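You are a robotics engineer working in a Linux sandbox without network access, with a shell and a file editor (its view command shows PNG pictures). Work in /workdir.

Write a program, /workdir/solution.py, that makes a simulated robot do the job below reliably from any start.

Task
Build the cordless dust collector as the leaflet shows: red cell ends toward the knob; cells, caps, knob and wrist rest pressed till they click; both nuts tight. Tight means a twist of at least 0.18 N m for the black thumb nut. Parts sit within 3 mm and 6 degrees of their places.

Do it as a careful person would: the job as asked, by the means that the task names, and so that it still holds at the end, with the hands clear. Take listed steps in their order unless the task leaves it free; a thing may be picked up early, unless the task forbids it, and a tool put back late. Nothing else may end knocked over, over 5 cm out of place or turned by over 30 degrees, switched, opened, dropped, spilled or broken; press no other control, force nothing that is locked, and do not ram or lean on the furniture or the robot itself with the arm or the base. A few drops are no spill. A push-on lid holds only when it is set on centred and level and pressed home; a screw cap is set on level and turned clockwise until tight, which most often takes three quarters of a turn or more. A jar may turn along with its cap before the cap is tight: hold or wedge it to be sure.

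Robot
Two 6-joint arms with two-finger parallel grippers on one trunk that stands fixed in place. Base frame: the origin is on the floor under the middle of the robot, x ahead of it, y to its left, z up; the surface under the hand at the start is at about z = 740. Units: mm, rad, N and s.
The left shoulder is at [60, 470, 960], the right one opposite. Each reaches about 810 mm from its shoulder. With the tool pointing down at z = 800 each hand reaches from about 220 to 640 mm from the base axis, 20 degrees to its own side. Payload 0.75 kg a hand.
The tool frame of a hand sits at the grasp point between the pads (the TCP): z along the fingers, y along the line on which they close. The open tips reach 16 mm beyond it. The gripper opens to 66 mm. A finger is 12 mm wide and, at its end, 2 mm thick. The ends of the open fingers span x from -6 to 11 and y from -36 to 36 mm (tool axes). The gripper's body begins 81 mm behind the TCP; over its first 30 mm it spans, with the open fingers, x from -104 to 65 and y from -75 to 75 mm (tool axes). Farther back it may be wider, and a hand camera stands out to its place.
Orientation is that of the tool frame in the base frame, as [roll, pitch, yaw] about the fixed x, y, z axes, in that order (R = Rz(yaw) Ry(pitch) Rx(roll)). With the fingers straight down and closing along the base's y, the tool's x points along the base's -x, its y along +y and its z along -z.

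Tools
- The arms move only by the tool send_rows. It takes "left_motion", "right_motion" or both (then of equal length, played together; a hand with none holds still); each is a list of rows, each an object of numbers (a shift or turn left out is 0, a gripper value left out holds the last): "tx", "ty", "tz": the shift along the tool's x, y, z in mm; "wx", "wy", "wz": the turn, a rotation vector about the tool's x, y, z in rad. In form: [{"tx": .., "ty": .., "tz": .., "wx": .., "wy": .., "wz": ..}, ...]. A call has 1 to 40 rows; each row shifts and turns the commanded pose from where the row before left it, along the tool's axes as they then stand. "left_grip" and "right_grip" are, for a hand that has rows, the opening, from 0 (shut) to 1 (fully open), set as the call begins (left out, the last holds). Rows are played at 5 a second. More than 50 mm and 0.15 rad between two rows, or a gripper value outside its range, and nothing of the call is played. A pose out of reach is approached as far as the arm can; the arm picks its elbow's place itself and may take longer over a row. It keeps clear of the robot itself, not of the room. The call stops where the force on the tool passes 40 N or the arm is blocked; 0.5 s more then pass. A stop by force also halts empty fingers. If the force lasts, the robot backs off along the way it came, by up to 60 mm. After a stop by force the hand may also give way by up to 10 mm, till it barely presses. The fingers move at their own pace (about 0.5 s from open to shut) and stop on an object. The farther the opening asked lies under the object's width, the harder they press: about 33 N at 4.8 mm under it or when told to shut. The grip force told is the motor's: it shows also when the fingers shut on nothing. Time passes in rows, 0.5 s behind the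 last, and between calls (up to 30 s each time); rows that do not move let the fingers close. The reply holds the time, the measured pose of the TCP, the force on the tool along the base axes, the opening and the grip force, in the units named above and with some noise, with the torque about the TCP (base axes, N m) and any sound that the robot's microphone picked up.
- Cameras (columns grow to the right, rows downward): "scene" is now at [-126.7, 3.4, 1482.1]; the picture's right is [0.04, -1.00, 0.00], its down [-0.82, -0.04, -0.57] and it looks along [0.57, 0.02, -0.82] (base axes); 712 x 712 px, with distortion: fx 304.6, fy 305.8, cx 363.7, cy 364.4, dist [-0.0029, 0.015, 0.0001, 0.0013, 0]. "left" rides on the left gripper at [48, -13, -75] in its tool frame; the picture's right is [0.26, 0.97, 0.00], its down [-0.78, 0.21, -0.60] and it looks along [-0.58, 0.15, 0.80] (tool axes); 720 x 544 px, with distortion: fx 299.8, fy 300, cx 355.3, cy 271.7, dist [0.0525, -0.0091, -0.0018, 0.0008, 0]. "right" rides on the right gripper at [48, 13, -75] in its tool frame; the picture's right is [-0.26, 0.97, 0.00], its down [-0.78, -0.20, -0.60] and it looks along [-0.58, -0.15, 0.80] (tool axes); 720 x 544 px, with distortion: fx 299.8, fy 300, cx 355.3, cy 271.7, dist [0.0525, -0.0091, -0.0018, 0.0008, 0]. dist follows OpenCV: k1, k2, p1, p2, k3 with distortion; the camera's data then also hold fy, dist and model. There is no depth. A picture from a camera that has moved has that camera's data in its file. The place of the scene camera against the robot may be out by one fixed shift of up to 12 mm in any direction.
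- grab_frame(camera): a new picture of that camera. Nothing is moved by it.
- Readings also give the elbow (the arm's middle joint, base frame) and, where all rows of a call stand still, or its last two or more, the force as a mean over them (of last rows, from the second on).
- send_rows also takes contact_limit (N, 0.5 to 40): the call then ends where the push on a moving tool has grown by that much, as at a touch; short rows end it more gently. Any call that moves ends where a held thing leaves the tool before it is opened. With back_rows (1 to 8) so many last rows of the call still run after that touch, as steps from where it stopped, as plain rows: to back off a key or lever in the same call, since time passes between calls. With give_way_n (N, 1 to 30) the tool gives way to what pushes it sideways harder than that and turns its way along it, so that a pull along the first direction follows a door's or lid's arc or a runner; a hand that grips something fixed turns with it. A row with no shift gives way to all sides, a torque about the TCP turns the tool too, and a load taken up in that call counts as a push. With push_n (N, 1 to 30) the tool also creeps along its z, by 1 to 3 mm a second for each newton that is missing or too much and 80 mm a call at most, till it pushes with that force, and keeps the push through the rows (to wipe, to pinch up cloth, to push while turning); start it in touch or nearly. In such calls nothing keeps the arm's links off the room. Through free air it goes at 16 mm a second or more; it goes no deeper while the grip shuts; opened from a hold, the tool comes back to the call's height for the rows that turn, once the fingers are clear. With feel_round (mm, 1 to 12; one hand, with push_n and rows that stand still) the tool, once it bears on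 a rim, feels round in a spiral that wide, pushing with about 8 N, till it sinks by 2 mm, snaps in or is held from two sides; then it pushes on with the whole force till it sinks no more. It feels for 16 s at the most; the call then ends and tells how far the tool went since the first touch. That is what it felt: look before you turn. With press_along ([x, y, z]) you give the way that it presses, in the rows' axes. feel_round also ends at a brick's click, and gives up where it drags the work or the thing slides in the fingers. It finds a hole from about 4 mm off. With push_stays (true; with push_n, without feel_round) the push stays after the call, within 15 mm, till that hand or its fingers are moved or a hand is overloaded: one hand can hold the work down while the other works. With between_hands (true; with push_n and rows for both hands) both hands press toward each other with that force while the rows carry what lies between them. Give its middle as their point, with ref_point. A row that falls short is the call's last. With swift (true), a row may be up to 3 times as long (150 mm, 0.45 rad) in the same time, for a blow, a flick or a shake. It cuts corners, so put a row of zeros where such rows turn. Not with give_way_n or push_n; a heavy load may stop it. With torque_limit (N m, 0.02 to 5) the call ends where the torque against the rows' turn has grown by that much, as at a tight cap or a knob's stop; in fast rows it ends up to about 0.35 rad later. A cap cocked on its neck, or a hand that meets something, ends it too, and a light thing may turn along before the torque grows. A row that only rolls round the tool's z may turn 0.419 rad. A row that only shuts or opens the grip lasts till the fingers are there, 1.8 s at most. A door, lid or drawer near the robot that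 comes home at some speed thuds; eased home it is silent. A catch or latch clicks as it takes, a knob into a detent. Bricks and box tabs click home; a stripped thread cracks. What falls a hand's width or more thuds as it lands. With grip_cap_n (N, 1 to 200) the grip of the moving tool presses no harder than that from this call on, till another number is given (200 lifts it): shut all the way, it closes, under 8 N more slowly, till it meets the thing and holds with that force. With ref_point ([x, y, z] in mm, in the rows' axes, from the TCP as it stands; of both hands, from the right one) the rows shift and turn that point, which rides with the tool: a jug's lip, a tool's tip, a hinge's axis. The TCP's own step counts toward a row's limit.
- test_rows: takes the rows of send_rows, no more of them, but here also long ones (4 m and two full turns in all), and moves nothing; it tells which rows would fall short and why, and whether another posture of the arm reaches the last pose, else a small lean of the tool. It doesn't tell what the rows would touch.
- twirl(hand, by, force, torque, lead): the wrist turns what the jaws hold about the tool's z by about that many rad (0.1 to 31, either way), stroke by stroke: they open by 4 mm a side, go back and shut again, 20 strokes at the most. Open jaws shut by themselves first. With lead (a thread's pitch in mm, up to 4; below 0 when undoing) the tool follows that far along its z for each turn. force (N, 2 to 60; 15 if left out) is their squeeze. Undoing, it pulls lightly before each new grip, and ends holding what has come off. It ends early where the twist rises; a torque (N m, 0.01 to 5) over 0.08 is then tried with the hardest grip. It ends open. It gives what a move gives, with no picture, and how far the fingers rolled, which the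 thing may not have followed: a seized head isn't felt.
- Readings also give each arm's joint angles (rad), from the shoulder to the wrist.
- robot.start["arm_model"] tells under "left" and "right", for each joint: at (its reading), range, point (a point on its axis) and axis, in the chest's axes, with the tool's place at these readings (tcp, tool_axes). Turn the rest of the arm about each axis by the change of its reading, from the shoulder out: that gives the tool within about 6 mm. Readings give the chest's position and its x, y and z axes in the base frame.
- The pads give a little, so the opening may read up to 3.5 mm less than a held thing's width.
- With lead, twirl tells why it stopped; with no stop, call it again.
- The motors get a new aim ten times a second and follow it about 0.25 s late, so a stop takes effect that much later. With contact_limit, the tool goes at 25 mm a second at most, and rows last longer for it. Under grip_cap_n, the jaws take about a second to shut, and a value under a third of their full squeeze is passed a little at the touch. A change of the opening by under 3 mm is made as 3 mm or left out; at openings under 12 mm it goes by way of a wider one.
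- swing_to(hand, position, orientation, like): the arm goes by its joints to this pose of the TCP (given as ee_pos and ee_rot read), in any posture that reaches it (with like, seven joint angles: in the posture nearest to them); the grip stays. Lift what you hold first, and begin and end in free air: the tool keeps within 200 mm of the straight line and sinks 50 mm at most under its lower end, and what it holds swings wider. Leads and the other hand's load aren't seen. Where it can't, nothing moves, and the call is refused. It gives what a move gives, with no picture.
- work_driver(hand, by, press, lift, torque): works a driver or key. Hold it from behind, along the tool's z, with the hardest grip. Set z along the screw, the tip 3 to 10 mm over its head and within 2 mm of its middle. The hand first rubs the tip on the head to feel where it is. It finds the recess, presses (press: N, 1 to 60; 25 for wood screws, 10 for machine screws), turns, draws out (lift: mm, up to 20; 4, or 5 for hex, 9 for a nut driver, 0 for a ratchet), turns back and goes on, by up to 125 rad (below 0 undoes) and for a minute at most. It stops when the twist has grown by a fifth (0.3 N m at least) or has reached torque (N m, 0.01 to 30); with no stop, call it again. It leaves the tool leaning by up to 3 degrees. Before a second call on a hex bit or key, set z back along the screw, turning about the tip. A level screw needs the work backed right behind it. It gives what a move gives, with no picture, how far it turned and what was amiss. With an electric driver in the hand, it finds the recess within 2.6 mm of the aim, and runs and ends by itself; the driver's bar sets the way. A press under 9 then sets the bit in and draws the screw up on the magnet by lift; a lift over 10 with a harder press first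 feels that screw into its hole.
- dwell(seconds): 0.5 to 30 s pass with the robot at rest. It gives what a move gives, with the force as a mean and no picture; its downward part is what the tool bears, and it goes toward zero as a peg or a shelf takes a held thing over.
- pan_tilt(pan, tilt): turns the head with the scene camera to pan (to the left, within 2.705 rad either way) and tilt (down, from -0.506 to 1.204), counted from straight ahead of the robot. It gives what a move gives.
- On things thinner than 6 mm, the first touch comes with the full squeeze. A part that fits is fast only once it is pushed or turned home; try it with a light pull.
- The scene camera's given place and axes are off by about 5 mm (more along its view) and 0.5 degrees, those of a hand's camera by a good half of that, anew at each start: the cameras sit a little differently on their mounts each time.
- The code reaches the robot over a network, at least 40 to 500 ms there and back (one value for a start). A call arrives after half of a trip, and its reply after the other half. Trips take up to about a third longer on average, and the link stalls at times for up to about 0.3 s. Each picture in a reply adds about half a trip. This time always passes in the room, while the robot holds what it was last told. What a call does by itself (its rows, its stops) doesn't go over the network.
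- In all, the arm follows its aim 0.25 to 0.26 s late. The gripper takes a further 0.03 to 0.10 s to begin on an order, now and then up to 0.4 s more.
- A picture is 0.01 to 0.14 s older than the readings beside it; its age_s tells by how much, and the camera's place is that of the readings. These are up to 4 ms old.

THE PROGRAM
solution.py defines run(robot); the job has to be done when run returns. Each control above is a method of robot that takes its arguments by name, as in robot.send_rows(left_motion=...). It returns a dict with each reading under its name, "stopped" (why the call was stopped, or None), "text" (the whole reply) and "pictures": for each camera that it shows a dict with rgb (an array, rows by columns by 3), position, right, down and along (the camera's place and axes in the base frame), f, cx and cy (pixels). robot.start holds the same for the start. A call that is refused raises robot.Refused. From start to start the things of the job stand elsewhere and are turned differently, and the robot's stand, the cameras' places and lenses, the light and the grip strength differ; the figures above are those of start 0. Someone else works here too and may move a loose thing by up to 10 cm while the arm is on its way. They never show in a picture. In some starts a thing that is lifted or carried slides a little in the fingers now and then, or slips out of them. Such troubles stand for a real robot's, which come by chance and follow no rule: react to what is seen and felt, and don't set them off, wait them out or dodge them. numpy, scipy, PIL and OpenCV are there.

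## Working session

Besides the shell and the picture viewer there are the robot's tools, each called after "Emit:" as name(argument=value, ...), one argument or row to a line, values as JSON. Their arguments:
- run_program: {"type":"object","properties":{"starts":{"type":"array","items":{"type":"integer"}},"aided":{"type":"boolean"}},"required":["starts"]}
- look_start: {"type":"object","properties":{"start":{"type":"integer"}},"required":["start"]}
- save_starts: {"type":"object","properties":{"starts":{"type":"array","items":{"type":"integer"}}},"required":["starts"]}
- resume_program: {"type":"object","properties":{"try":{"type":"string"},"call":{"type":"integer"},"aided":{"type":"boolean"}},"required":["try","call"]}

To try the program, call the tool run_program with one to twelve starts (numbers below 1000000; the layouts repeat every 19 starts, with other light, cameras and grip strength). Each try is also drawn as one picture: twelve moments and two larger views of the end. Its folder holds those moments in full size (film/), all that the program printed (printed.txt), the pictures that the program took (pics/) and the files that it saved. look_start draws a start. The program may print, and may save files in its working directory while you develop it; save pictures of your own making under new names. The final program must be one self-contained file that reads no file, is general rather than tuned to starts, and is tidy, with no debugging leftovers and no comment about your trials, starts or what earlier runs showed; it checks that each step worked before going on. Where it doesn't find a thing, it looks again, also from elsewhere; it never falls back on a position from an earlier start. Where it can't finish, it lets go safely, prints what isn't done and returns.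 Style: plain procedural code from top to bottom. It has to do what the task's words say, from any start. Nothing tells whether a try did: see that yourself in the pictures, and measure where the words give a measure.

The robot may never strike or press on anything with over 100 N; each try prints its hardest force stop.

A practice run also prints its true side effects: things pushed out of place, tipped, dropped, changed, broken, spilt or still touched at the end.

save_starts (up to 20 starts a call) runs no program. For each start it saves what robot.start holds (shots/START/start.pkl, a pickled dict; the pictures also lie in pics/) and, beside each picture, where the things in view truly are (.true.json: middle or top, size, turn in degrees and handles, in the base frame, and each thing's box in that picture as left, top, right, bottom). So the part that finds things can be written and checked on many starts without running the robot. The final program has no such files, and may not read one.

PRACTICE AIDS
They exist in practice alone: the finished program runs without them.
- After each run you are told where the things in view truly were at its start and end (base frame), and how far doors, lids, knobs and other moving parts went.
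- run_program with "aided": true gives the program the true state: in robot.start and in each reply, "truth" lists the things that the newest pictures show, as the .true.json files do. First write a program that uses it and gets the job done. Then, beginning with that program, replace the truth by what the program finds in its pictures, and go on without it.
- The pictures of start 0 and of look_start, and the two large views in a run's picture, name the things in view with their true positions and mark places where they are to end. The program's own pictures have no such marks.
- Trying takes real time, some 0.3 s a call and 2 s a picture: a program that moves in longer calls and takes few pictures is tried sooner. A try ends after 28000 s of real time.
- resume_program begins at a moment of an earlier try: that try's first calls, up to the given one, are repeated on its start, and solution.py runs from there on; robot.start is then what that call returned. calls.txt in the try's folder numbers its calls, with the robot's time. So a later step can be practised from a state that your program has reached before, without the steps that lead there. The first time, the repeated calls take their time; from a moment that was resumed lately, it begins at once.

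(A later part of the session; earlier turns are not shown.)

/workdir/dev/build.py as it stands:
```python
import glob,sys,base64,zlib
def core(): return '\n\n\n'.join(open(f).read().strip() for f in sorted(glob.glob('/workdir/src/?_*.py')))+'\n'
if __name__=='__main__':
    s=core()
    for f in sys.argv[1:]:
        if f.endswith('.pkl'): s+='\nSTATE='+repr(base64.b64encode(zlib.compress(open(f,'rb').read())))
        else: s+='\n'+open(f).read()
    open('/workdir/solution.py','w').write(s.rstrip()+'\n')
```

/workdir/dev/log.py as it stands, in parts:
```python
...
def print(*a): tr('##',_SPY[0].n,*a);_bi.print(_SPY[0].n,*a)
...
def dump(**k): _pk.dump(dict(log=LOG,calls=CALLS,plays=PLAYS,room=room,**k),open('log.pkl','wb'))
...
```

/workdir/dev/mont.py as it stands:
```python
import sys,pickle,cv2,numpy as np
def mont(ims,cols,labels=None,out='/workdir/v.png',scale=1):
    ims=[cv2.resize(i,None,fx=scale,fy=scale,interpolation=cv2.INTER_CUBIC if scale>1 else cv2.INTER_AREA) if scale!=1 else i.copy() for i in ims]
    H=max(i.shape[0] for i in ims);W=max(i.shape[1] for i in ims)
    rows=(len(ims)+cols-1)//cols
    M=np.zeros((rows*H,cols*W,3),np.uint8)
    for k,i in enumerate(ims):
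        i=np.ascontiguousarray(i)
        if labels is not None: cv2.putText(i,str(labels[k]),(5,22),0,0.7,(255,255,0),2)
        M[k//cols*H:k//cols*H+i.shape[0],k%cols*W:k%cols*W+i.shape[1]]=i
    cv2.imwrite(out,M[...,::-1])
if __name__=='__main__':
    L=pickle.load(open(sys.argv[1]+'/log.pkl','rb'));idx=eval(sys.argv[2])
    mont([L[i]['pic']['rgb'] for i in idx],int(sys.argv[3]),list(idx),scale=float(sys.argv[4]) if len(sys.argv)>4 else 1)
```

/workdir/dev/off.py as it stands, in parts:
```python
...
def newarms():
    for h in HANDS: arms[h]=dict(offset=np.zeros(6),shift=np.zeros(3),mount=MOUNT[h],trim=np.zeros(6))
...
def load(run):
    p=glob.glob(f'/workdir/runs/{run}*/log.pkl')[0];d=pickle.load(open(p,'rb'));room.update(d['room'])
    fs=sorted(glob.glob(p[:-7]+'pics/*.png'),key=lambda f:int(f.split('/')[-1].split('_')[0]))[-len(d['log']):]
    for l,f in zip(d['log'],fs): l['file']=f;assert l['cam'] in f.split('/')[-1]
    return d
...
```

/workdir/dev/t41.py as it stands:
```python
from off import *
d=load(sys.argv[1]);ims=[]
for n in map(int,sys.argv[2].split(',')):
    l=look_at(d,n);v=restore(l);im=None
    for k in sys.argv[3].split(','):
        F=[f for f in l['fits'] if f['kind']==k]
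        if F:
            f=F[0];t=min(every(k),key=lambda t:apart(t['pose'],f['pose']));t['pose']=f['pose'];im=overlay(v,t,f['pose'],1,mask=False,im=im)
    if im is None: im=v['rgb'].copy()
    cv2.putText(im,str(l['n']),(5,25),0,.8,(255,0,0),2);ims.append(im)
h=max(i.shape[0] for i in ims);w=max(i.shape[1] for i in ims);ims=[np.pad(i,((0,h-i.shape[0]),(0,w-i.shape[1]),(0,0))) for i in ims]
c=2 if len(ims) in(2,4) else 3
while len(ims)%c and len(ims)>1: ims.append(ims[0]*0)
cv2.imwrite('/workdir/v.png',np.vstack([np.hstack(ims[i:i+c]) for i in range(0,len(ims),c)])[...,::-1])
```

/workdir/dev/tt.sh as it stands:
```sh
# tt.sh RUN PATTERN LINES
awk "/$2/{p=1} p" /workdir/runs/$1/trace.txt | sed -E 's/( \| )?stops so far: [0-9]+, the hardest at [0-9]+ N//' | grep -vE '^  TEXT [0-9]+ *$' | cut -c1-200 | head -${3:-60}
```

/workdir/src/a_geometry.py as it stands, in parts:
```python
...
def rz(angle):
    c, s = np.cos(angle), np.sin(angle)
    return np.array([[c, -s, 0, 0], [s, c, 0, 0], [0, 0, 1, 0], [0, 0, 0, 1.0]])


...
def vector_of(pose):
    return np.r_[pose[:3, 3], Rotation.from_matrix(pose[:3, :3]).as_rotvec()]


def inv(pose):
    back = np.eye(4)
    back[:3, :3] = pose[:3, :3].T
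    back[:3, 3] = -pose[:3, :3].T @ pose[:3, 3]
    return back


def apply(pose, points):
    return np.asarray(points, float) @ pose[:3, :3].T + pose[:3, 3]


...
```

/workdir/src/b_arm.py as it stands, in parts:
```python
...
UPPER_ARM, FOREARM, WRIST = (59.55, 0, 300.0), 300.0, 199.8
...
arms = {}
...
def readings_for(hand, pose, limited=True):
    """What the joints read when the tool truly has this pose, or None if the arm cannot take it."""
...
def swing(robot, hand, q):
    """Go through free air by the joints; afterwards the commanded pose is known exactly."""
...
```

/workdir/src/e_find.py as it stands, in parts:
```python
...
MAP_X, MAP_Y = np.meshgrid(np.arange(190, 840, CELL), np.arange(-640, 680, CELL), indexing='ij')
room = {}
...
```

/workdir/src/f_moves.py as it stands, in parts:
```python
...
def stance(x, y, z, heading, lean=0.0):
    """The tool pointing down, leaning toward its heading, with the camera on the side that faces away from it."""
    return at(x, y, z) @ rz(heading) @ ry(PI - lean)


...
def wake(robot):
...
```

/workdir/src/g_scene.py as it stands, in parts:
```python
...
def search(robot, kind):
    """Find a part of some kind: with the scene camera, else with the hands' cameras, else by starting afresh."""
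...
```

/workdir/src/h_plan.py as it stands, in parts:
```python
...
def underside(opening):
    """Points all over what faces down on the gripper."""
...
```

View /workdir/v1.png

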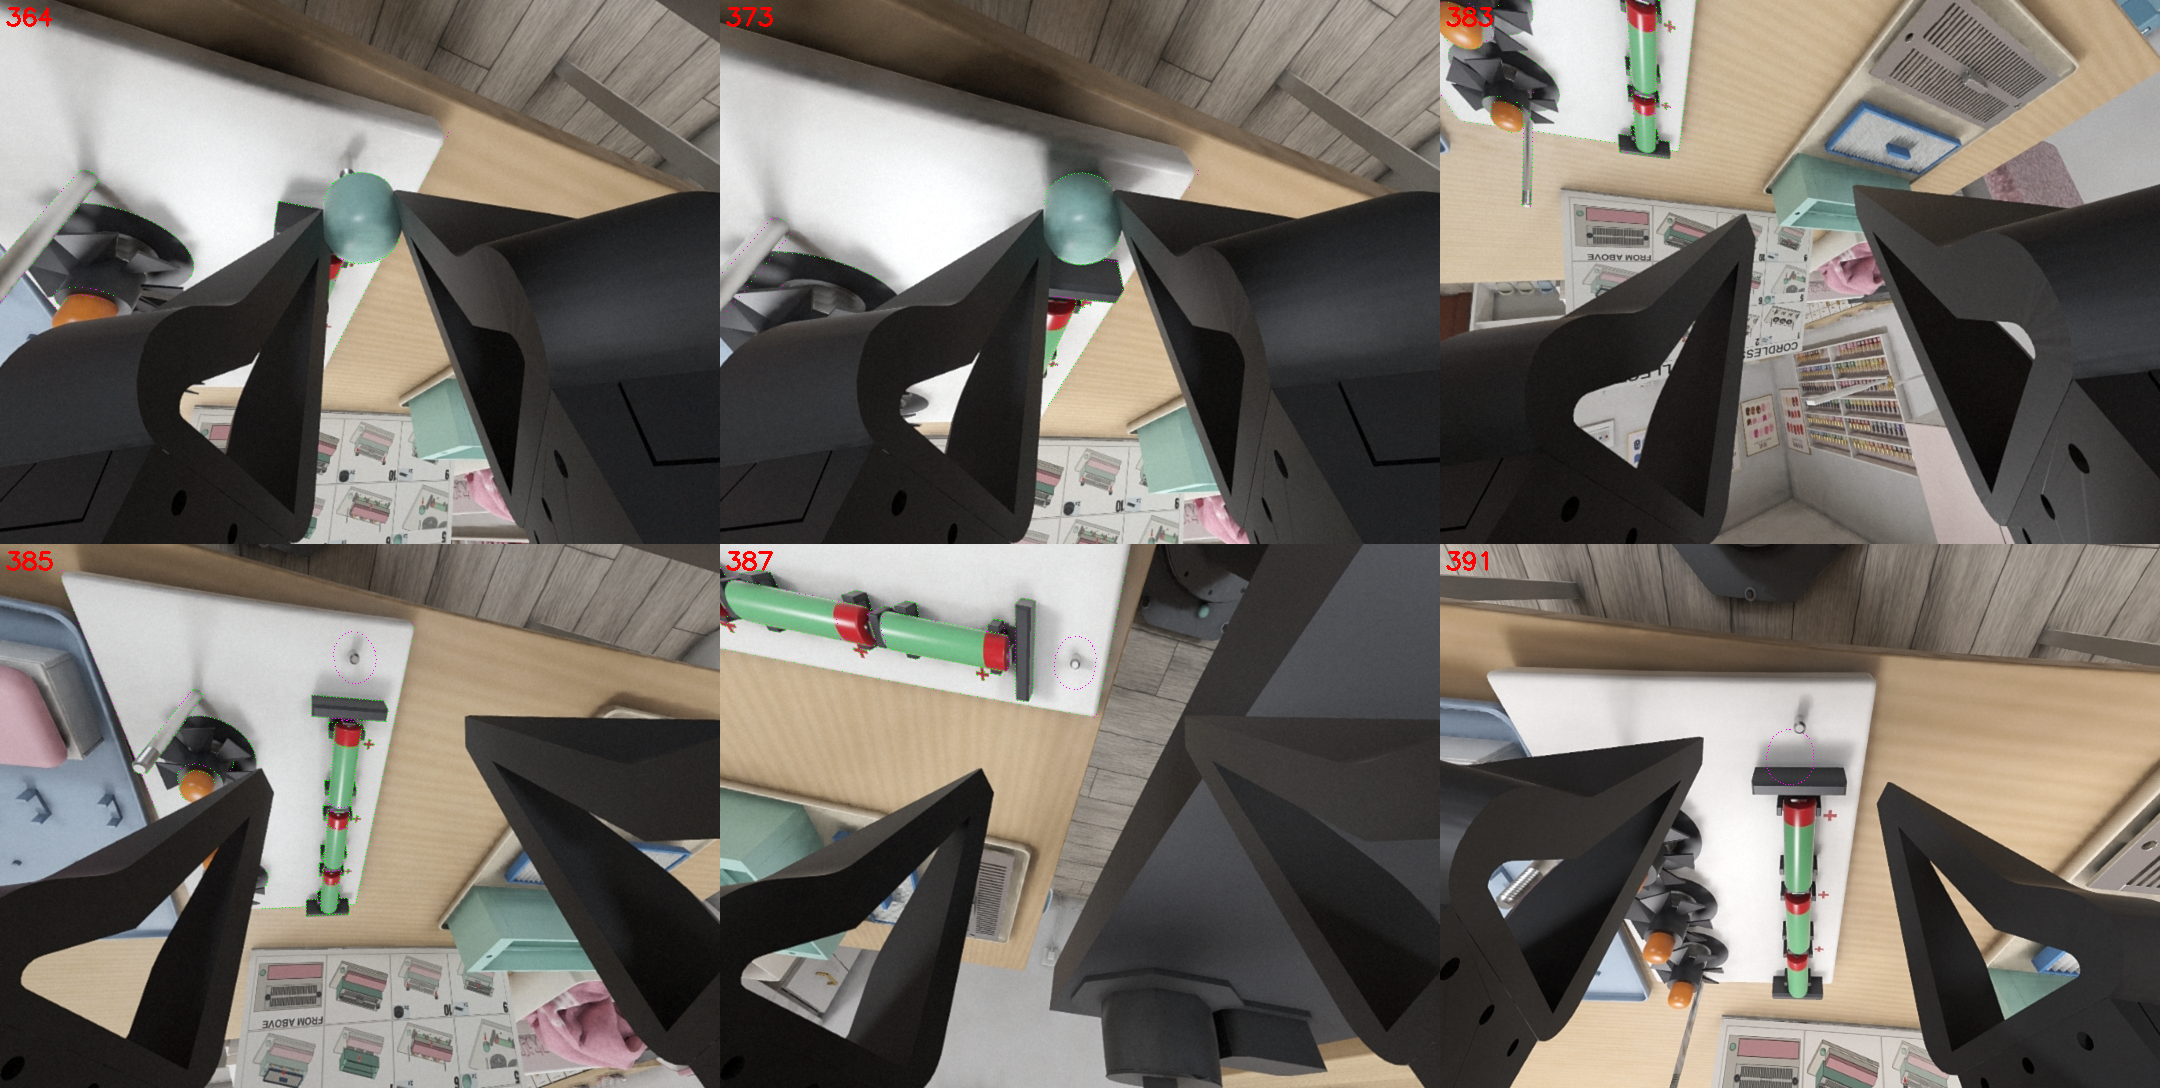

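View /workdir/v2.png

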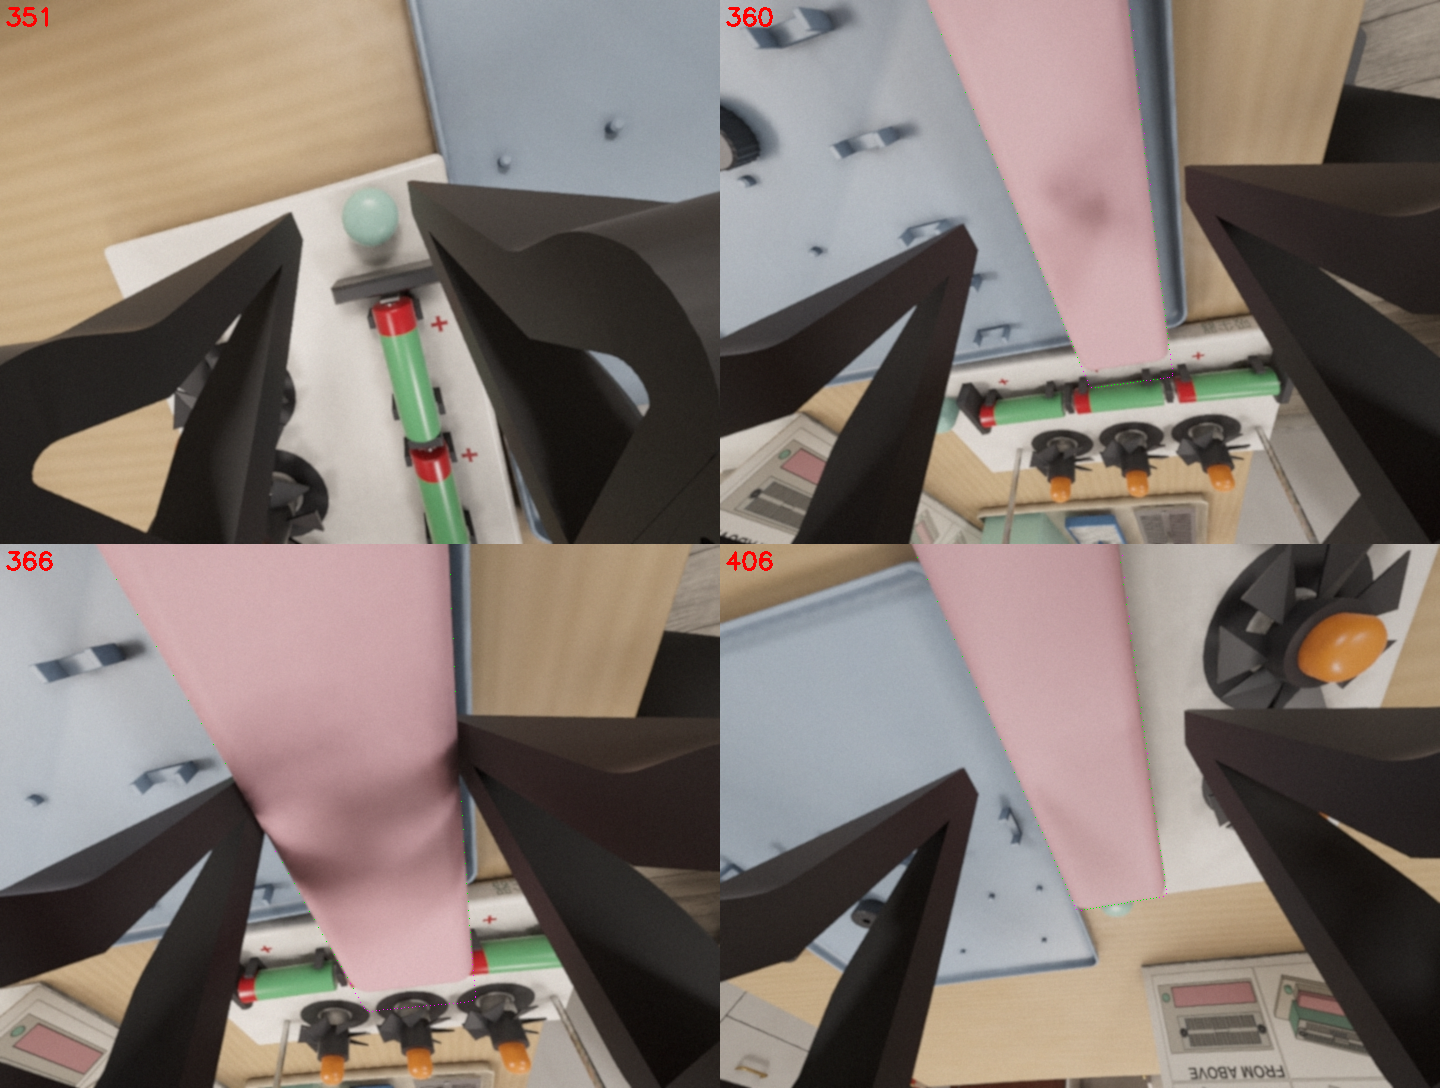

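```bash
cd /workdir && cat > dev/t42.py <<'E'
from off import *
d=load(sys.argv[1]);lo,hi=map(int,sys.argv[2:4])
for c in d['calls']:
    if lo<=c['n']<=hi:
        r=c['reply'];h=sys.argv[4]
        print(c['n'],c['name'],{k:v for k,v in c['args'].items() if k not in('position','like','orientation')},r.get('clock'),r.get(h+'_ee_pos'),r.get(h+'_joint angles'),r.get(h+'_opening'),r.get(h+'_wrist_force'),r.get('stopped'))
for p in d['plays']:
    if lo<=p['n']<=hi: print(p['n'],p['q0'],p['aims'][-1],p['trim']*1000)
E
python3 dev/t42.py 035_start46 370 383 right
```

```text
370 send_rows {} 545.0 [247.6, 118.0, 790.3] [1.314, 1.016, 0.0, 0.841, -0.182, 1.077, 0.721] 23.1 [-3.5, -12.2, 1.9] None
371 send_rows {} 546.3 [247.1, 117.1, 788.4] [1.312, 1.019, 0.0, 0.84, -0.176, 1.08, 0.723] 23.1 [-1.6, -5.2, 8.8] None
372 send_rows {'push_n': 8, 'feel_round': 3, 'press_along': [0.2439676648675352, -0.007006164185185262, 0.9697580585705344]} 552.4 [245.8, 111.7, 779.5] [1.311, 1.011, 0.0, 0.885, -0.173, 1.051, 0.723] 23.1 [0.8, 2.5, 2.8] stopped in row 3 (right hand): it sank and bears again, or is held from two sides; the commanded pose is now the measured one
373 grab_frame {'camera': 'right'} None None None None None None
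374 send_rows {} 553.5 [245.7, 111.8, 779.5] [1.314, 1.011, 0.0, 0.885, -0.183, 1.049, 0.728] 23.1 [3.0, 11.1, 0.3] None
375 send_rows {} 554.5 [245.7, 111.8, 779.3] [1.314, 1.011, 0.0, 0.888, -0.183, 1.045, 0.735] 23.1 [1.1, 1.3, 8.6] None
376 send_rows {} 555.5 [245.7, 111.8, 779.3] [1.314, 1.011, 0.0, 0.888, -0.183, 1.045, 0.737] 23.1 [2.5, 4.5, 8.6] None
377 send_rows {} 556.7 [245.5, 111.7, 779.3] [1.316, 1.007, 0.0, 0.897, -0.188, 1.038, 0.737] 23.1 [-1.3, -7.7, 9.7] None
378 send_rows {} 557.9 [245.0, 111.0, 779.4] [1.314, 1.002, 0.0, 0.906, -0.185, 1.031, 0.737] 23.1 [-2.6, -9.5, 8.3] None
379 send_rows {} 559.3 [257.4, 131.5, 826.7] [1.325, 0.944, 0.0, 0.888, -0.274, 0.995, 0.738] 23.1 [-0.3, 1.3, -4.2] None
380 send_rows {'right_grip': 0.5272727272727272} 560.7 [268.3, 146.4, 874.7] [1.333, 0.881, 0.0, 0.887, -0.365, 0.949, 0.752] 35.0 [1.2, 0.8, -4.0] None
381 send_rows {} 561.9 [266.7, 148.7, 982.6] [1.356, 0.723, 0.0, 0.878, -0.436, 0.988, 0.735] 35.0 [0.8, 0.2, -4.5] None
382 swing_to {'hand': 'right'} 562.7 [266.7, 149.2, 983.2] [1.356, 0.723, 0.0, 0.878, -0.436, 0.983, 0.735] 35.0 [2.1, 8.5, 2.0] None
383 grab_frame {'camera': 'right'} None None None None None None
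370 [ 1.31  1.    0.86 -0.18  1.09  0.72] [ 1.31  1.01  0.83 -0.19  1.06  0.73] [-4.64  2.22 -5.78 -0.81 -3.1  -0.  ]
371 [ 1.31  1.01  0.84 -0.18  1.07  0.72] [ 1.31  1.02  0.85 -0.17  1.08  0.72] [-4.64  2.22 -5.78 -0.81 -3.1  -0.  ]
372 [ 1.31  1.02  0.84 -0.18  1.08  0.72] [ 1.31  1.02  0.85 -0.17  1.08  0.72] [-4.64  2.22 -5.78 -0.81 -3.1  -0.  ]
374 [ 1.31  1.01  0.88 -0.17  1.05  0.72] [ 1.31  0.98  0.88 -0.19  1.03  0.74] [-4.64  2.22 -5.78 -0.81 -3.1  -0.  ]
375 [ 1.31  1.01  0.89 -0.18  1.04  0.73] [ 1.31  1.03  0.89 -0.15  1.05  0.73] [-4.64  2.22 -5.78 -0.81 -3.1  -0.  ]
376 [ 1.31  1.01  0.89 -0.18  1.05  0.74] [ 1.31  1.05  0.9  -0.13  1.06  0.73] [-4.64  2.22 -5.78 -0.81 -3.1  -0.  ]
377 [ 1.31  1.01  0.89 -0.18  1.05  0.74] [ 1.31  1.07  0.91 -0.11  1.07  0.73] [-4.64  2.22 -5.78 -0.81 -3.1  -0.  ]
378 [ 1.32  1.01  0.9  -0.19  1.04  0.74] [ 1.31  1.08  0.92 -0.09  1.07  0.73] [-4.64  2.22 -5.78 -0.81 -3.1  -0.  ]
379 [ 1.31  1.    0.91 -0.19  1.03  0.74] [ 1.31  0.98  0.89 -0.19  1.03  0.74] [-4.64  2.22 -5.78 -0.81 -3.1  -0.  ]
380 [ 1.33  0.94  0.89 -0.27  0.99  0.74] [ 1.32  0.92  0.87 -0.27  0.99  0.74] [-4.64  2.22 -5.78 -0.81 -3.1  -0.  ]
381 [ 1.33  0.88  0.89 -0.37  0.95  0.75] [ 1.33  0.81  0.77 -0.34  1.06  0.7 ] [-4.64  2.22 -5.78 -0.81 -3.1  -0.  ]
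```

```bash
cd /workdir && cat > dev/x16.py <<'E'
import pickle,re
def run(robot):
    room.update(shift=np.eye(4), bare=MAP_X > 0, strange=MAP_X < 0, misses=[])
    wake(robot)
    out=[]
    for hand in ('right',):
        swing(robot,hand,readings_for(hand,stance(350,-100,900,0)))
        aim=arms[hand]['aim']
        def test(poses):
            rows=[];last=aim
            for p in poses:
                rows.append(dict(zip(('tx','ty','tz','wx','wy','wz'),vector_of(inv(last)@p).tolist())));last=p
            r=robot.test_rows(**{hand+'_motion':rows});return r
        k=0
        for y in (-300,-100,100):
          for z in (740,790,860):
            for heading,lean,roll in ((0,0,0),(1.57,0,0),(-1.57,0,0),(3.0,0,0),(0,.4,0),(0,-.4,0),(0,.4,1.57),(1.57,.4,0)):
                P=[stance(x,y,z,heading,lean)@rz(roll) for x in np.arange(340,100,-8)]
                try: r=test([stance(340,y,z,heading/2,lean)]+P)
                except robot.Refused as e: print('refused',e);continue
                t=r['text'];out.append((y,z,heading,lean,roll,t))
                if k<3: print(r.keys(),t)
                k+=1
    pickle.dump(out,open('probe.pkl','wb'))
E
python3 dev/build.py dev/x16.py
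```

```text
(no output)
```

Emit:
run_program(
  starts=[46],
)

```text
start 46: the program ran to its end; ended at 20 s after 77 calls; force stops 0; side effects: none; picture: runs/036_start46/film.png
truly, at the start (base frame, mm): collector base middle [424.0, 141.0, 793.0], turned -163.0 degrees; fan rotor middle [643.0, -118.0, 749.0], turned -10.0 degrees; fan rotor middle [547.0, -159.0, 753.0], turned -90.0 degrees; fan rotor middle [547.0, -247.0, 753.0], turned -90.0 degrees; fan housing middle [538.0, 447.0, 780.0], turned -92.0 degrees; pleated filter middle [426.0, 451.0, 764.0], turned -92.0 degrees; collector grille middle [318.0, 455.0, 760.0], turned -92.0 degrees; rotor cap middle [472.0, -52.0, 751.0], turned -90.0 degrees; rotor cap middle [472.0, -95.0, 751.0], turned -90.0 degrees; rotor cap middle [472.0, -138.0, 751.0], turned -90.0 degrees; battery cell middle [400.0, -72.0, 757.0], turned -90.0 degrees; battery cell middle [400.0, -160.0, 757.0], turned -90.0 degrees; battery cell middle [400.0, -248.0, 757.0], turned -90.0 degrees; black thumb nut middle [472.0, -182.0, 751.0], turned -90.0 degrees; black thumb nut middle [472.0, -225.0, 751.0], turned -90.0 degrees; wrist rest middle [312.0, -160.0, 767.0], turned -90.0 degrees
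truly, at the end (base frame, mm): collector base middle [424.0, 141.0, 793.0], turned -163.0 degrees; fan rotor middle [643.0, -118.0, 749.0], turned -10.0 degrees; fan rotor middle [547.0, -159.0, 753.0], turned -90.0 degrees; fan rotor middle [547.0, -247.0, 753.0], turned -90.0 degrees; fan housing middle [538.0, 447.0, 780.0], turned -92.0 degrees; pleated filter middle [426.0, 451.0, 764.0], turned -92.0 degrees; collector grille middle [318.0, 455.0, 760.0], turned -92.0 degrees; rotor cap middle [472.0, -52.0, 751.0], turned -90.0 degrees; rotor cap middle [472.0, -95.0, 751.0], turned -90.0 degrees; rotor cap middle [472.0, -138.0, 751.0], turned -90.0 degrees; battery cell middle [400.0, -72.0, 757.0], turned -90.0 degrees; battery cell middle [400.0, -160.0, 757.0], turned -90.0 degrees; battery cell middle [400.0, -248.0, 757.0], turned -90.0 degrees; black thumb nut middle [472.0, -182.0, 751.0], turned -90.0 degrees; black thumb nut middle [472.0, -225.0, 751.0], turned -90.0 degrees; wrist rest middle [312.0, -160.0, 767.0], turned -90.0 degrees
dict_keys(['stopped', 'text', 'right hand would fall short', 'pictures']) right hand would fall short: row 15, 16, 17, 18, 19, 20, 21, 22, 23, 24, 25, 26, 27, 28, 29, 30, 31 (row 15: the arm would meet the robot's body; short by 7.0 mm and 0.0 rad; no clear posture reaches the last pose from here)
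dict_keys(['stopped', 'text', 'right hand would fall short', 'pictures']) right hand would fall short: row 14, 15, 16, 17, 18, 19, 20, 21, 22, 23, 24, 25, 26, 27, 28, 29, 30, 31 (row 14: the arm would meet the robot's body; short by 10.0 mm and 0.0 rad; no clear posture reaches the last pose from here)
dict_keys(['stopped', 'text', 'right hand would fall short', 'pictures']) right hand would fall short: row 14, 15, 16, 17, 18, 19, 20, 21, 22, 23, 24, 25, 26, 27, 28, 29, 30, 31 (row 14: the arm would meet the robot's body; short by 10.0 mm and 0.0 rad; no clear posture reaches the last pose from here)
```

```bash
cd /workdir && cat > dev/t43.py <<'E'
from off import *
import re
newarms()
U=underside(30)
for y,z,h,l,r,t in pickle.load(open('runs/036_start46/probe.pkl','rb')):
    m=re.search(r'\(row (\d+): ([^;]*); short by ([\d.]+) mm and ([\d.]+)',t)
    if not m: print(y,z,h,l,r,t[:60]);continue
    row=int(m[1]);x=340-8*(row-2)
    P=stance(x,y,z,h,l)@rz(r);p=apply(P,U);w=apply(P,[0,0,-WRIST])
    print(y,z,h,l,r,'x',x,m[2][:32],m[3],m[4],'minx',p[p[:,0].argmin()],'wrist',w)
E
python3 dev/t43.py
```

```text
-300 740 0 0 0 x 236 the arm would meet the robot's b 7.0 0.0 minx [ 171. -336.  810.] wrist [ 236.  -300.   939.8]
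-300 740 1.57 0 0 x 244 the arm would meet the robot's b 10.0 0.0 minx [ 168.97 -334.94  818.  ] wrist [ 244.  -300.   939.8]
-300 740 -1.57 0 0 x 244 the arm would meet the robot's b 10.0 0.0 minx [ 168.97 -265.06  818.  ] wrist [ 244.  -300.   939.8]
-300 740 3.0 0 0 x 276 the arm would meet the robot's b 5.0 0.0 minx [ 167.96 -320.96  821.  ] wrist [ 276.  -300.   939.8]
-300 740 0 0.4 0 x 268 the arm would meet the robot's b 3.0 0.0 minx [ 180.87 -336.    779.16] wrist [ 190.19 -300.    924.03]
-300 740 0 -0.4 0 x 196 the arm would meet the robot's b 8.0 0.0 minx [ 163.39 -336.    829.79] wrist [ 273.81 -300.    924.03]
-300 740 0 0.4 1.57 x 340 joint 6 at its end (1 is at the  2.0 0.716 minx [ 240.52 -265.06  782.63] wrist [ 262.19 -300.    924.03]
-300 740 1.57 0.4 0 x 348 the arm can't take that pose fro 29.0 0.087 minx [ 272.95 -362.55  798.21] wrist [ 347.94 -377.81  924.03]
-300 790 0 0 0 x 196 the arm would meet the robot's b 8.0 0.0 minx [ 131. -336.  860.] wrist [ 196.  -300.   989.8]
-300 790 1.57 0 0 x 228 the arm would meet the robot's b 9.0 0.0 minx [ 152.97 -334.94  868.  ] wrist [ 228.  -300.   989.8]
-300 790 -1.57 0 0 x 228 the arm would meet the robot's b 9.0 0.0 minx [ 152.97 -265.06  868.  ] wrist [ 228.  -300.   989.8]
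-300 790 3.0 0 0 x 204 the arm would meet the robot's b 5.0 0.0 minx [  95.96 -320.96  871.  ] wrist [ 204.  -300.   989.8]
-300 790 0 0.4 0 x 252 the arm would meet the robot's b 9.0 0.0 minx [ 164.87 -336.    829.16] wrist [ 174.19 -300.    974.03]
-300 790 0 -0.4 0 x 188 the arm would meet the robot's b 6.0 0.0 minx [ 155.39 -336.    879.79] wrist [ 265.81 -300.    974.03]
-300 790 0 0.4 1.57 x 340 joint 6 at its end (1 is at the  2.0 0.052 minx [ 240.52 -265.06  832.63] wrist [ 262.19 -300.    974.03]
-300 790 1.57 0.4 0 x 228 the arm would meet the robot's b 10.0 0.0 minx [ 152.95 -362.55  848.21] wrist [ 227.94 -377.81  974.03]
-300 860 0 0 0 every row is in reach
-300 860 1.57 0 0 every row is in reach
-300 860 -1.57 0 0 every row is in reach
-300 860 3.0 0 0 every row is in reach
-300 860 0 0.4 0 every row is in reach
-300 860 0 -0.4 0 every row is in reach
-300 860 0 0.4 1.57 x 228 joint 6 at its end (1 is at the  9.0 0.017 minx [ 128.52 -265.06  902.63] wrist [ 150.19 -300.   1044.03]
-300 860 1.57 0.4 0 every row is in reach
-100 740 0 0 0 x 236 the arm would meet the robot's b 8.0 0.0 minx [ 171. -136.  810.] wrist [ 236.  -100.   939.8]
-100 740 1.57 0 0 x 244 the arm would meet the robot's b 10.0 0.0 minx [ 168.97 -134.94  818.  ] wrist [ 244.  -100.   939.8]
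-100 740 -1.57 0 0 x 244 the arm would meet the robot's b 10.0 0.0 minx [168.97 -65.06 818.  ] wrist [ 244.  -100.   939.8]
-100 740 3.0 0 0 x 276 the arm would meet the robot's b 5.0 0.0 minx [ 167.96 -120.96  821.  ] wrist [ 276.  -100.   939.8]
-100 740 0 0.4 0 x 260 the arm would meet the robot's b 11.0 0.0 minx [ 172.87 -136.    779.16] wrist [ 182.19 -100.    924.03]
-100 740 0 -0.4 0 x 196 the arm would meet the robot's b 9.0 0.0 minx [ 163.39 -136.    829.79] wrist [ 273.81 -100.    924.03]
-100 740 0 0.4 1.57 x 340 joint 6 at its end (1 is at the  2.0 0.105 minx [240.52 -65.06 782.63] wrist [ 262.19 -100.    924.03]
-100 740 1.57 0.4 0 x 244 the arm would meet the robot's b 10.0 0.0 minx [ 168.95 -162.55  798.21] wrist [ 243.94 -177.81  924.03]
-100 790 0 0 0 x 196 the arm would meet the robot's b 7.0 0.0 minx [ 131. -136.  860.] wrist [ 196.  -100.   989.8]
-100 790 1.57 0 0 x 228 the arm would meet the robot's b 9.0 0.0 minx [ 152.97 -134.94  868.  ] wrist [ 228.  -100.   989.8]
-100 790 -1.57 0 0 x 228 the arm would meet the robot's b 8.0 0.0 minx [152.97 -65.06 868.  ] wrist [ 228.  -100.   989.8]
-100 790 3.0 0 0 x 204 the arm would meet the robot's b 5.0 0.0 minx [  95.96 -120.96  871.  ] wrist [ 204.  -100.   989.8]
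-100 790 0 0.4 0 x 252 the arm would meet the robot's b 8.0 0.0 minx [ 164.87 -136.    829.16] wrist [ 174.19 -100.    974.03]
-100 790 0 -0.4 0 x 188 the arm would meet the robot's b 7.0 0.0 minx [ 155.39 -136.    879.79] wrist [ 265.81 -100.    974.03]
-100 790 0 0.4 1.57 x 324 joint 6 at its end (1 is at the  10.0 0.017 minx [224.52 -65.06 832.63] wrist [ 246.19 -100.    974.03]
-100 790 1.57 0.4 0 x 228 the arm would meet the robot's b 10.0 0.0 minx [ 152.95 -162.55  848.21] wrist [ 227.94 -177.81  974.03]
-100 860 0 0 0 every row is in reach
-100 860 1.57 0 0 every row is in reach
-100 860 -1.57 0 0 every row is in reach
-100 860 3.0 0 0 every row is in reach
-100 860 0 0.4 0 every row is in reach
-100 860 0 -0.4 0 every row is in reach
-100 860 0 0.4 1.57 x 276 joint 6 at its end (1 is at the  10.0 0.017 minx [176.52 -65.06 902.63] wrist [ 198.19 -100.   1044.03]
-100 860 1.57 0.4 0 every row is in reach
100 740 0 0 0 x 348 joint 2 at its end (1 is at the  47.0 0.0 minx [283.  64. 810.] wrist [348.  100.  939.8]
100 740 1.57 0 0 x 348 joint 2 at its end (1 is at the  47.0 0.157 minx [272.97  65.06 818.  ] wrist [348.  100.  939.8]
100 740 -1.57 0 0 x 348 joint 2 at its end (1 is at the  48.0 0.157 minx [272.97 134.94 818.  ] wrist [348.  100.  939.8]
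100 740 3.0 0 0 x 348 joint 2 at its end (1 is at the  52.0 0.297 minx [239.96  79.04 821.  ] wrist [348.  100.  939.8]
100 740 0 0.4 0 x 348 joint 2 at its end (1 is at the  13.0 0.017 minx [260.87  64.   779.16] wrist [270.19 100.   924.03]
100 740 0 -0.4 0 x 348 joint 2 at its end (1 is at the  87.0 0.14 minx [315.39  64.   829.79] wrist [425.81 100.   924.03]
100 740 0 0.4 1.57 x 348 joint 2 at its end (1 is at the  13.0 0.017 minx [248.52 134.94 782.63] wrist [270.19 100.   924.03]
100 740 1.57 0.4 0 x 244 the arm would meet the robot's b 10.0 0.0 minx [168.95  37.45 798.21] wrist [243.94  22.19 924.03]
100 790 0 0 0 x 348 joint 2 at its end (1 is at the  40.0 0.0 minx [283.  64. 860.] wrist [348.  100.  989.8]
100 790 1.57 0 0 x 348 joint 2 at its end (1 is at the  39.0 0.14 minx [272.97  65.06 868.  ] wrist [348.  100.  989.8]
100 790 -1.57 0 0 x 348 joint 2 at its end (1 is at the  39.0 0.14 minx [272.97 134.94 868.  ] wrist [348.  100.  989.8]
100 790 3.0 0 0 x 348 joint 2 at its end (1 is at the  44.0 0.279 minx [239.96  79.04 871.  ] wrist [348.  100.  989.8]
100 790 0 0.4 0 x 252 the arm would meet the robot's b 9.0 0.0 minx [164.87  64.   829.16] wrist [174.19 100.   974.03]
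100 790 0 -0.4 0 x 348 joint 2 at its end (1 is at the  79.0 0.157 minx [315.39  64.   879.79] wrist [425.81 100.   974.03]
100 790 0 0.4 1.57 x 340 joint 2 at its end (1 is at the  3.0 1.222 minx [240.52 134.94 832.63] wrist [262.19 100.   974.03]
100 790 1.57 0.4 0 x 228 the arm would meet the robot's b 10.0 0.0 minx [152.95  37.45 848.21] wrist [227.94  22.19 974.03]
100 860 0 0 0 x 348 joint 2 at its end (1 is at the  45.0 0.0 minx [283.  64. 930.] wrist [ 348.   100.  1059.8]
100 860 1.57 0 0 x 348 joint 2 at its end (1 is at the  43.0 0.175 minx [272.97  65.06 938.  ] wrist [ 348.   100.  1059.8]
100 860 -1.57 0 0 x 348 joint 2 at its end (1 is at the  43.0 0.175 minx [272.97 134.94 938.  ] wrist [ 348.   100.  1059.8]
100 860 3.0 0 0 x 348 joint 2 at its end (1 is at the  46.0 0.332 minx [239.96  79.04 941.  ] wrist [ 348.   100.  1059.8]
100 860 0 0.4 0 every row is in reach
100 860 0 -0.4 0 x 348 joint 2 at its end (1 is at the  76.0 0.157 minx [315.39  64.   949.79] wrist [ 425.81  100.   1044.03]
100 860 0 0.4 1.57 x 340 joint 2 at its end (1 is at the  3.0 1.361 minx [240.52 134.94 902.63] wrist [ 262.19  100.   1044.03]
100 860 1.57 0.4 0 every row is in reach
```

```bash
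cd /workdir && bash dev/tt.sh 035_start49 "PLAN cell" 60; python3 dev/t41.py 035_start43 194,254,278 cell; cp v.png v1.png
```

```text
PLAN cell cost 4.9 right lean 15 [506.0 -175.2] -> stop [56.0 -54.0] call 203 t 316.2
 grasp 212 [-1.1 0.1 -3.3 -0.1 0.4 -0.1] 16.6
PLAN cell cost 1.0 left lean 8 [437.6 37.8] ->  [56.0 -54.0] call 224 t 346.9
 grasp 232 [-1.3 -0.3 0.4 -0.1 0.2 -0.2] 16.6
  push 5 244 [0.7 0.1 7.8] -> [0.1 0.3 6.2] F [2.4 -3.6 5.9]
  TEXT 245 the left : [-0.1, 0.0, -4.4] | heard: snap | row 3 (left hand): sank
  at [-0.3 1.1 1.9 -1.2 -0.5 -0.1]
  off_seat 252 cell 1.7 0.92/73 [-0.1 -0.1 0.5 0.0 2.1 0.1] clicked
CP 252 install cell
PLAN cell cost 1.3 right lean 21 [524.0 -364.0] ->  [-18.0 -54.0] call 252 t 385.3
 notice cell True 0.99/73 [-7.3 3.5 -2.7]
## 262 Trying again: the fingers did not get down beside the cell.
PLAN cell cost 1.5 right lean 23 [505.6 -264.9] ->  [-18.0 -54.0] call 265 t 409.0
 grasp 272 [0.2 -0.7 0.2 -0.1 -0.1 -0.3] 16.4
  held 0.95/63 [-0.2 -0.1 0.9 0.0 3.7 0.0]
  push 5 284 [0.3 1.1 8.8] -> [-0.7 1.0 7.1] F [5.0 7.0 7.6]
  TEXT 285 the right : [0.6, 0.2, -5.1] | heard: snap | row 3 (right hand): sank
  at [0.2 0.6 2.5 -1.8 -0.9 0.7]
  off_seat 292 cell 2.7 0.99/71 [0.2 -0.1 2.2 -0.1 0.8 0.3] clicked
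  off_seat 295 cell 2.1 1.00/50 [0.3 0.3 2.0 0.0 -0.1 0.9] clicked
CP 295 install cell
PLAN cell cost 5.2 right lean 1 [516.7 -360.5] ->  [-92.0 -54.0] call 295 t 458.3
## 303 Trying again: the fingers did not shut on the cell.
PLAN cell cost 10.2 right lean 0 [517.9 -360.7] ->  [-92.0 -54.0] call 306 t 476.6
## 314 Trying again: the fingers did not get down beside the cell.
PLAN cell cost 15.2 right lean 0 [519.7 -360.2] ->  [-92.0 -54.0] call 317 t 494.4
## 325 Trying again: the fingers did not get down beside the cell.
PLAN cell cost 20.2 right lean 0 [523.0 -360.3] ->  [-92.0 -54.0] call 328 t 512.2
## 335 Trying again: the fingers did not get down beside the cell.
PLAN cell cost 25.2 right lean 0 [525.3 -360.7] ->  [-92.0 -54.0] call 338 t 528.6
## 346 Trying again: the fingers did not get down beside the cell.
PLAN cell cost 30.2 right lean 0 [527.5 -360.8] ->  [-92.0 -54.0] call 349 t 546.1
## 355 Trying again: the fingers did not shut on the cell.
PLAN cell cost 35.2 right lean 0 [531.4 -361.1] ->  [-92.0 -54.0] call 358 t 562.0
## 364 Trying again: the fingers did not shut on the cell.
PLAN cell cost 40.2 right lean 1 [532.4 -360.1] ->  [-92.0 -54.0] call 367 t 577.8
## 374 Trying again: the fingers did not get down beside the cell.
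## 374 Gave up: the fingers did not get down beside the cell. Not fitted: cell, knob, rest, housing, filter, grille, nut.
cpu 15.560267717999999
```

View /workdir/v1.png

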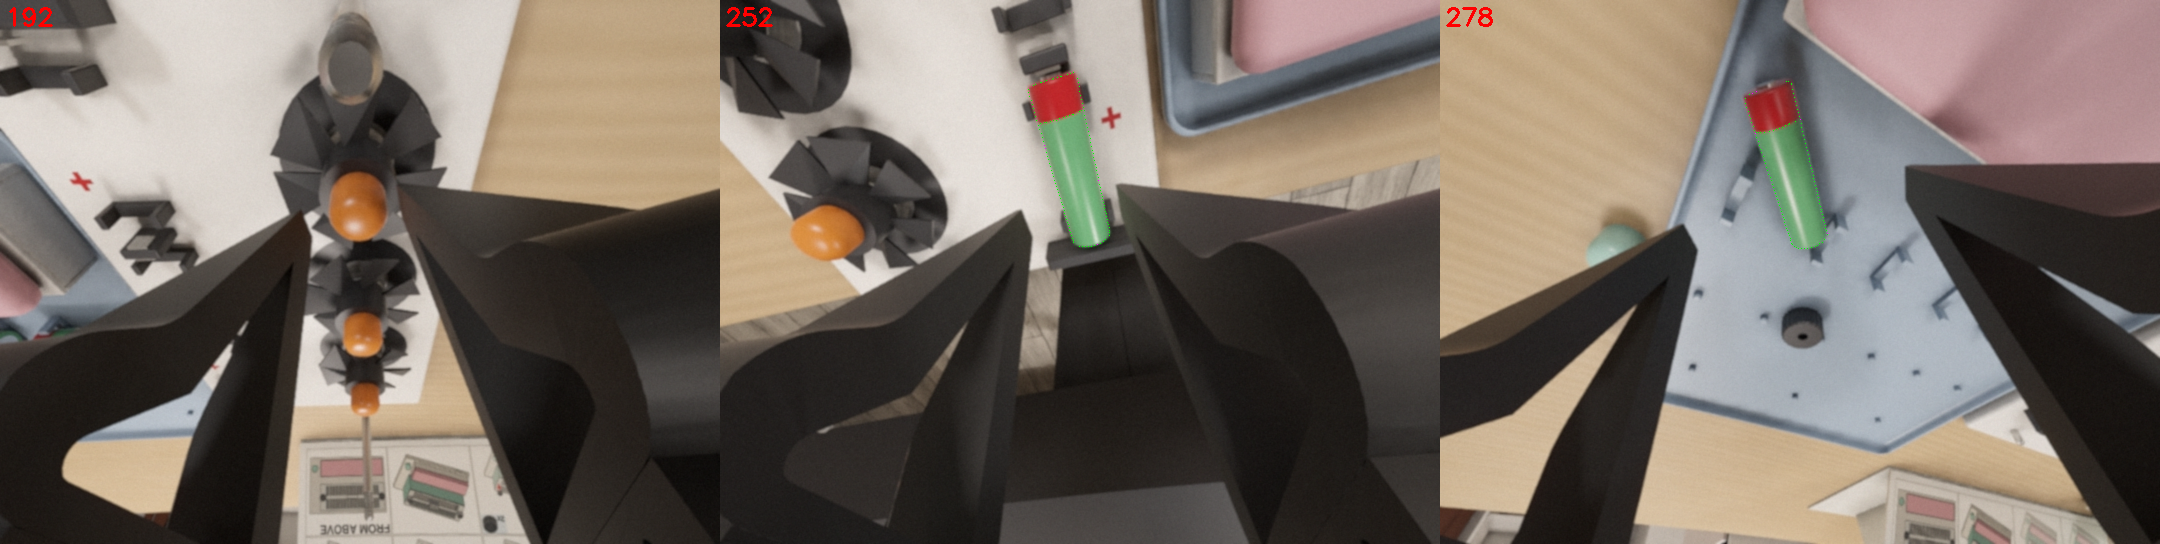

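```bash
cd /workdir && python3 - <<'E'
import sys;sys.path.insert(0,'dev')
from off import *
for r,lo,hi in(('035_start49',250,374),('035_start43',190,310)):
    d=load(r);print([l['n'] for l in d['log'] if lo<l['n']<hi])
E
python3 dev/t41.py 035_start49 256,298,341 cell; cp v.png v1.png; python3 dev/t42.py 035_start49 254 262 right;python3 dev/t42.py 035_start49 298 303 right
```

```text
[252, 256, 267, 274, 277, 279, 286, 292, 295, 297, 308, 319, 330, 340, 351, 360, 369]
[192, 195, 206, 211, 214, 216, 227, 230, 236, 239, 241, 252, 255, 267, 278, 289, 301]
254 send_rows {} 391.6 [316.7, -593.4, 1062.3] [-0.452, -0.251, 0.0, 1.833, 0.005, 1.552, 1.592] 28.6 [1.2, -0.6, 0.8] None
255 send_rows {'right_grip': 1.0} 395.7 [520.8, -366.0, 817.4] [0.346, 0.517, 0.0, 1.724, -0.433, 0.773, 1.323] 65.5 [1.5, 0.6, 3.6] None
256 grab_frame {'camera': 'right'} None None None None None None
257 send_rows {'right_grip': 0.4348484848484848} 397.4 [513.1, -365.7, 785.5] [0.356, 0.565, 0.0, 1.777, -0.501, 0.679, 1.391] 28.6 [1.2, 0.6, 2.5] None
258 send_rows {} 398.3 [510.6, -366.1, 784.2] [0.36, 0.567, 0.0, 1.778, -0.503, 0.689, 1.382] 28.6 [2.9, 1.2, 1.4] None
259 send_rows {} 399.8 [512.7, -365.1, 771.3] [0.361, 0.597, 0.0, 1.78, -0.538, 0.651, 1.429] 28.9 [-2.4, 0.2, 10.2] None
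260 send_rows {} 400.7 [512.8, -365.1, 771.2] [0.361, 0.597, 0.0, 1.78, -0.539, 0.649, 1.426] 29.2 [-3.2, 0.0, 14.0] None
261 send_rows {} 401.6 [512.8, -365.1, 771.1] [0.361, 0.597, 0.0, 1.782, -0.536, 0.648, 1.417] 29.0 [-4.8, -1.3, 15.8] None
262 send_rows {} 402.5 [512.8, -365.1, 771.1] [0.361, 0.597, 0.0, 1.782, -0.536, 0.648, 1.417] 29.0 [-3.8, 0.2, 15.9] None
254 [ 0.74  0.8   0.91  0.07  1.36 -0.94] [-0.45 -0.26  1.84 -0.    1.54 -0.93] [ 0.    0.39 -3.46  0.65  1.4   2.15]
255 [-0.45 -0.25  1.83  0.    1.55  1.59] [ 0.35  0.51  1.72 -0.44  0.77  1.33] [  0.16  -2.26 -11.04   1.72   6.7    2.31]
257 [ 0.34  0.52  1.72 -0.43  0.77  1.32] [ 0.36  0.56  1.78 -0.52  0.68  1.4 ] [ 0.16 -1.4  -2.91 -3.31  5.09  1.54]
258 [ 0.36  0.56  1.78 -0.5   0.68  1.39] [ 0.37  0.55  1.78 -0.52  0.69  1.38] [ 2.09 -1.05  1.42 -5.48  6.47 -0.38]
259 [ 0.36  0.57  1.78 -0.5   0.69  1.39] [ 0.36  0.6   1.78 -0.55  0.64  1.44] [ 2.17 -1.05  2.92 -6.98  0.01  3.14]
260 [ 0.36  0.6   1.78 -0.54  0.65  1.43] [ 0.36  0.6   1.79 -0.54  0.64  1.42] [ 2.17  3.85  6.03 -5.66 -3.36  0.28]
261 [ 0.36  0.6   1.78 -0.54  0.65  1.43] [ 0.36  0.6   1.79 -0.54  0.64  1.43] [ 0.67  5.35  8.54 -4.16 -5.17  0.26]
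262 [ 0.36  0.6   1.78 -0.54  0.65  1.42] [ 0.36  0.61  1.79 -0.55  0.63  1.43] [-0.83  6.85 11.69 -4.87 -7.46  0.26]
298 send_rows {'right_grip': 0.4348484848484848} 464.0 [513.1, -361.2, 781.6] [0.227, 0.668, 0.0, 1.534, 0.028, 0.983, 0.845] 28.6 [-7.3, -1.5, 1.5] None
299 send_rows {} 464.9 [515.6, -362.1, 782.2] [0.225, 0.672, 0.0, 1.525, 0.017, 0.986, 0.852] 28.6 [-7.7, -2.3, 2.5] None
300 send_rows {} 465.8 [514.3, -362.3, 781.0] [0.225, 0.67, 0.0, 1.534, 0.023, 0.977, 0.845] 28.6 [10.0, 3.6, -3.8] None
301 send_rows {} 466.7 [512.8, -363.6, 781.5] [0.22, 0.668, 0.0, 1.536, 0.028, 0.984, 0.846] 28.6 [6.1, 1.9, -3.6] None
302 send_rows {} 468.0 [514.7, -365.5, 764.3] [0.22, 0.705, 0.0, 1.536, 0.019, 0.944, 0.848] 28.7 [-6.0, -2.0, 5.8] None
303 send_rows {'right_grip': 0.0} 469.3 [514.7, -365.9, 764.6] [0.218, 0.705, 0.0, 1.534, 0.019, 0.946, 0.848] 22.9 [-6.3, -1.3, -0.3] None
298 [0.23 0.6  1.53 0.01 1.04 0.86] [0.22 0.66 1.52 0.03 0.98 0.84] [ 2.19  1.94 -2.53  2.94  5.26 -0.93]
299 [0.23 0.67 1.54 0.03 0.98 0.85] [0.22 0.66 1.51 0.02 0.98 0.85] [ 0.69  2.43 -2.53 -0.91  4.53  0.18]
300 [0.23 0.67 1.53 0.02 0.98 0.85] [0.22 0.64 1.53 0.03 0.98 0.84] [-0.81  2.43  2.54  1.54  1.46 -2.15]
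301 [0.23 0.67 1.53 0.02 0.98 0.85] [0.22 0.64 1.53 0.03 0.98 0.85] [-3.28  1.51  3.13  1.99  2.2  -1.53]
302 [0.22 0.67 1.54 0.03 0.98 0.85] [0.22 0.7  1.53 0.02 0.94 0.85] [-3.1   2.06  3.13  1.99 -0.27 -0.03]
303 [0.22 0.7  1.54 0.02 0.94 0.85] [0.22 0.68 1.53 0.02 0.94 0.85] [-3.1   2.05  3.13  4.17 -1.52 -0.03]
```

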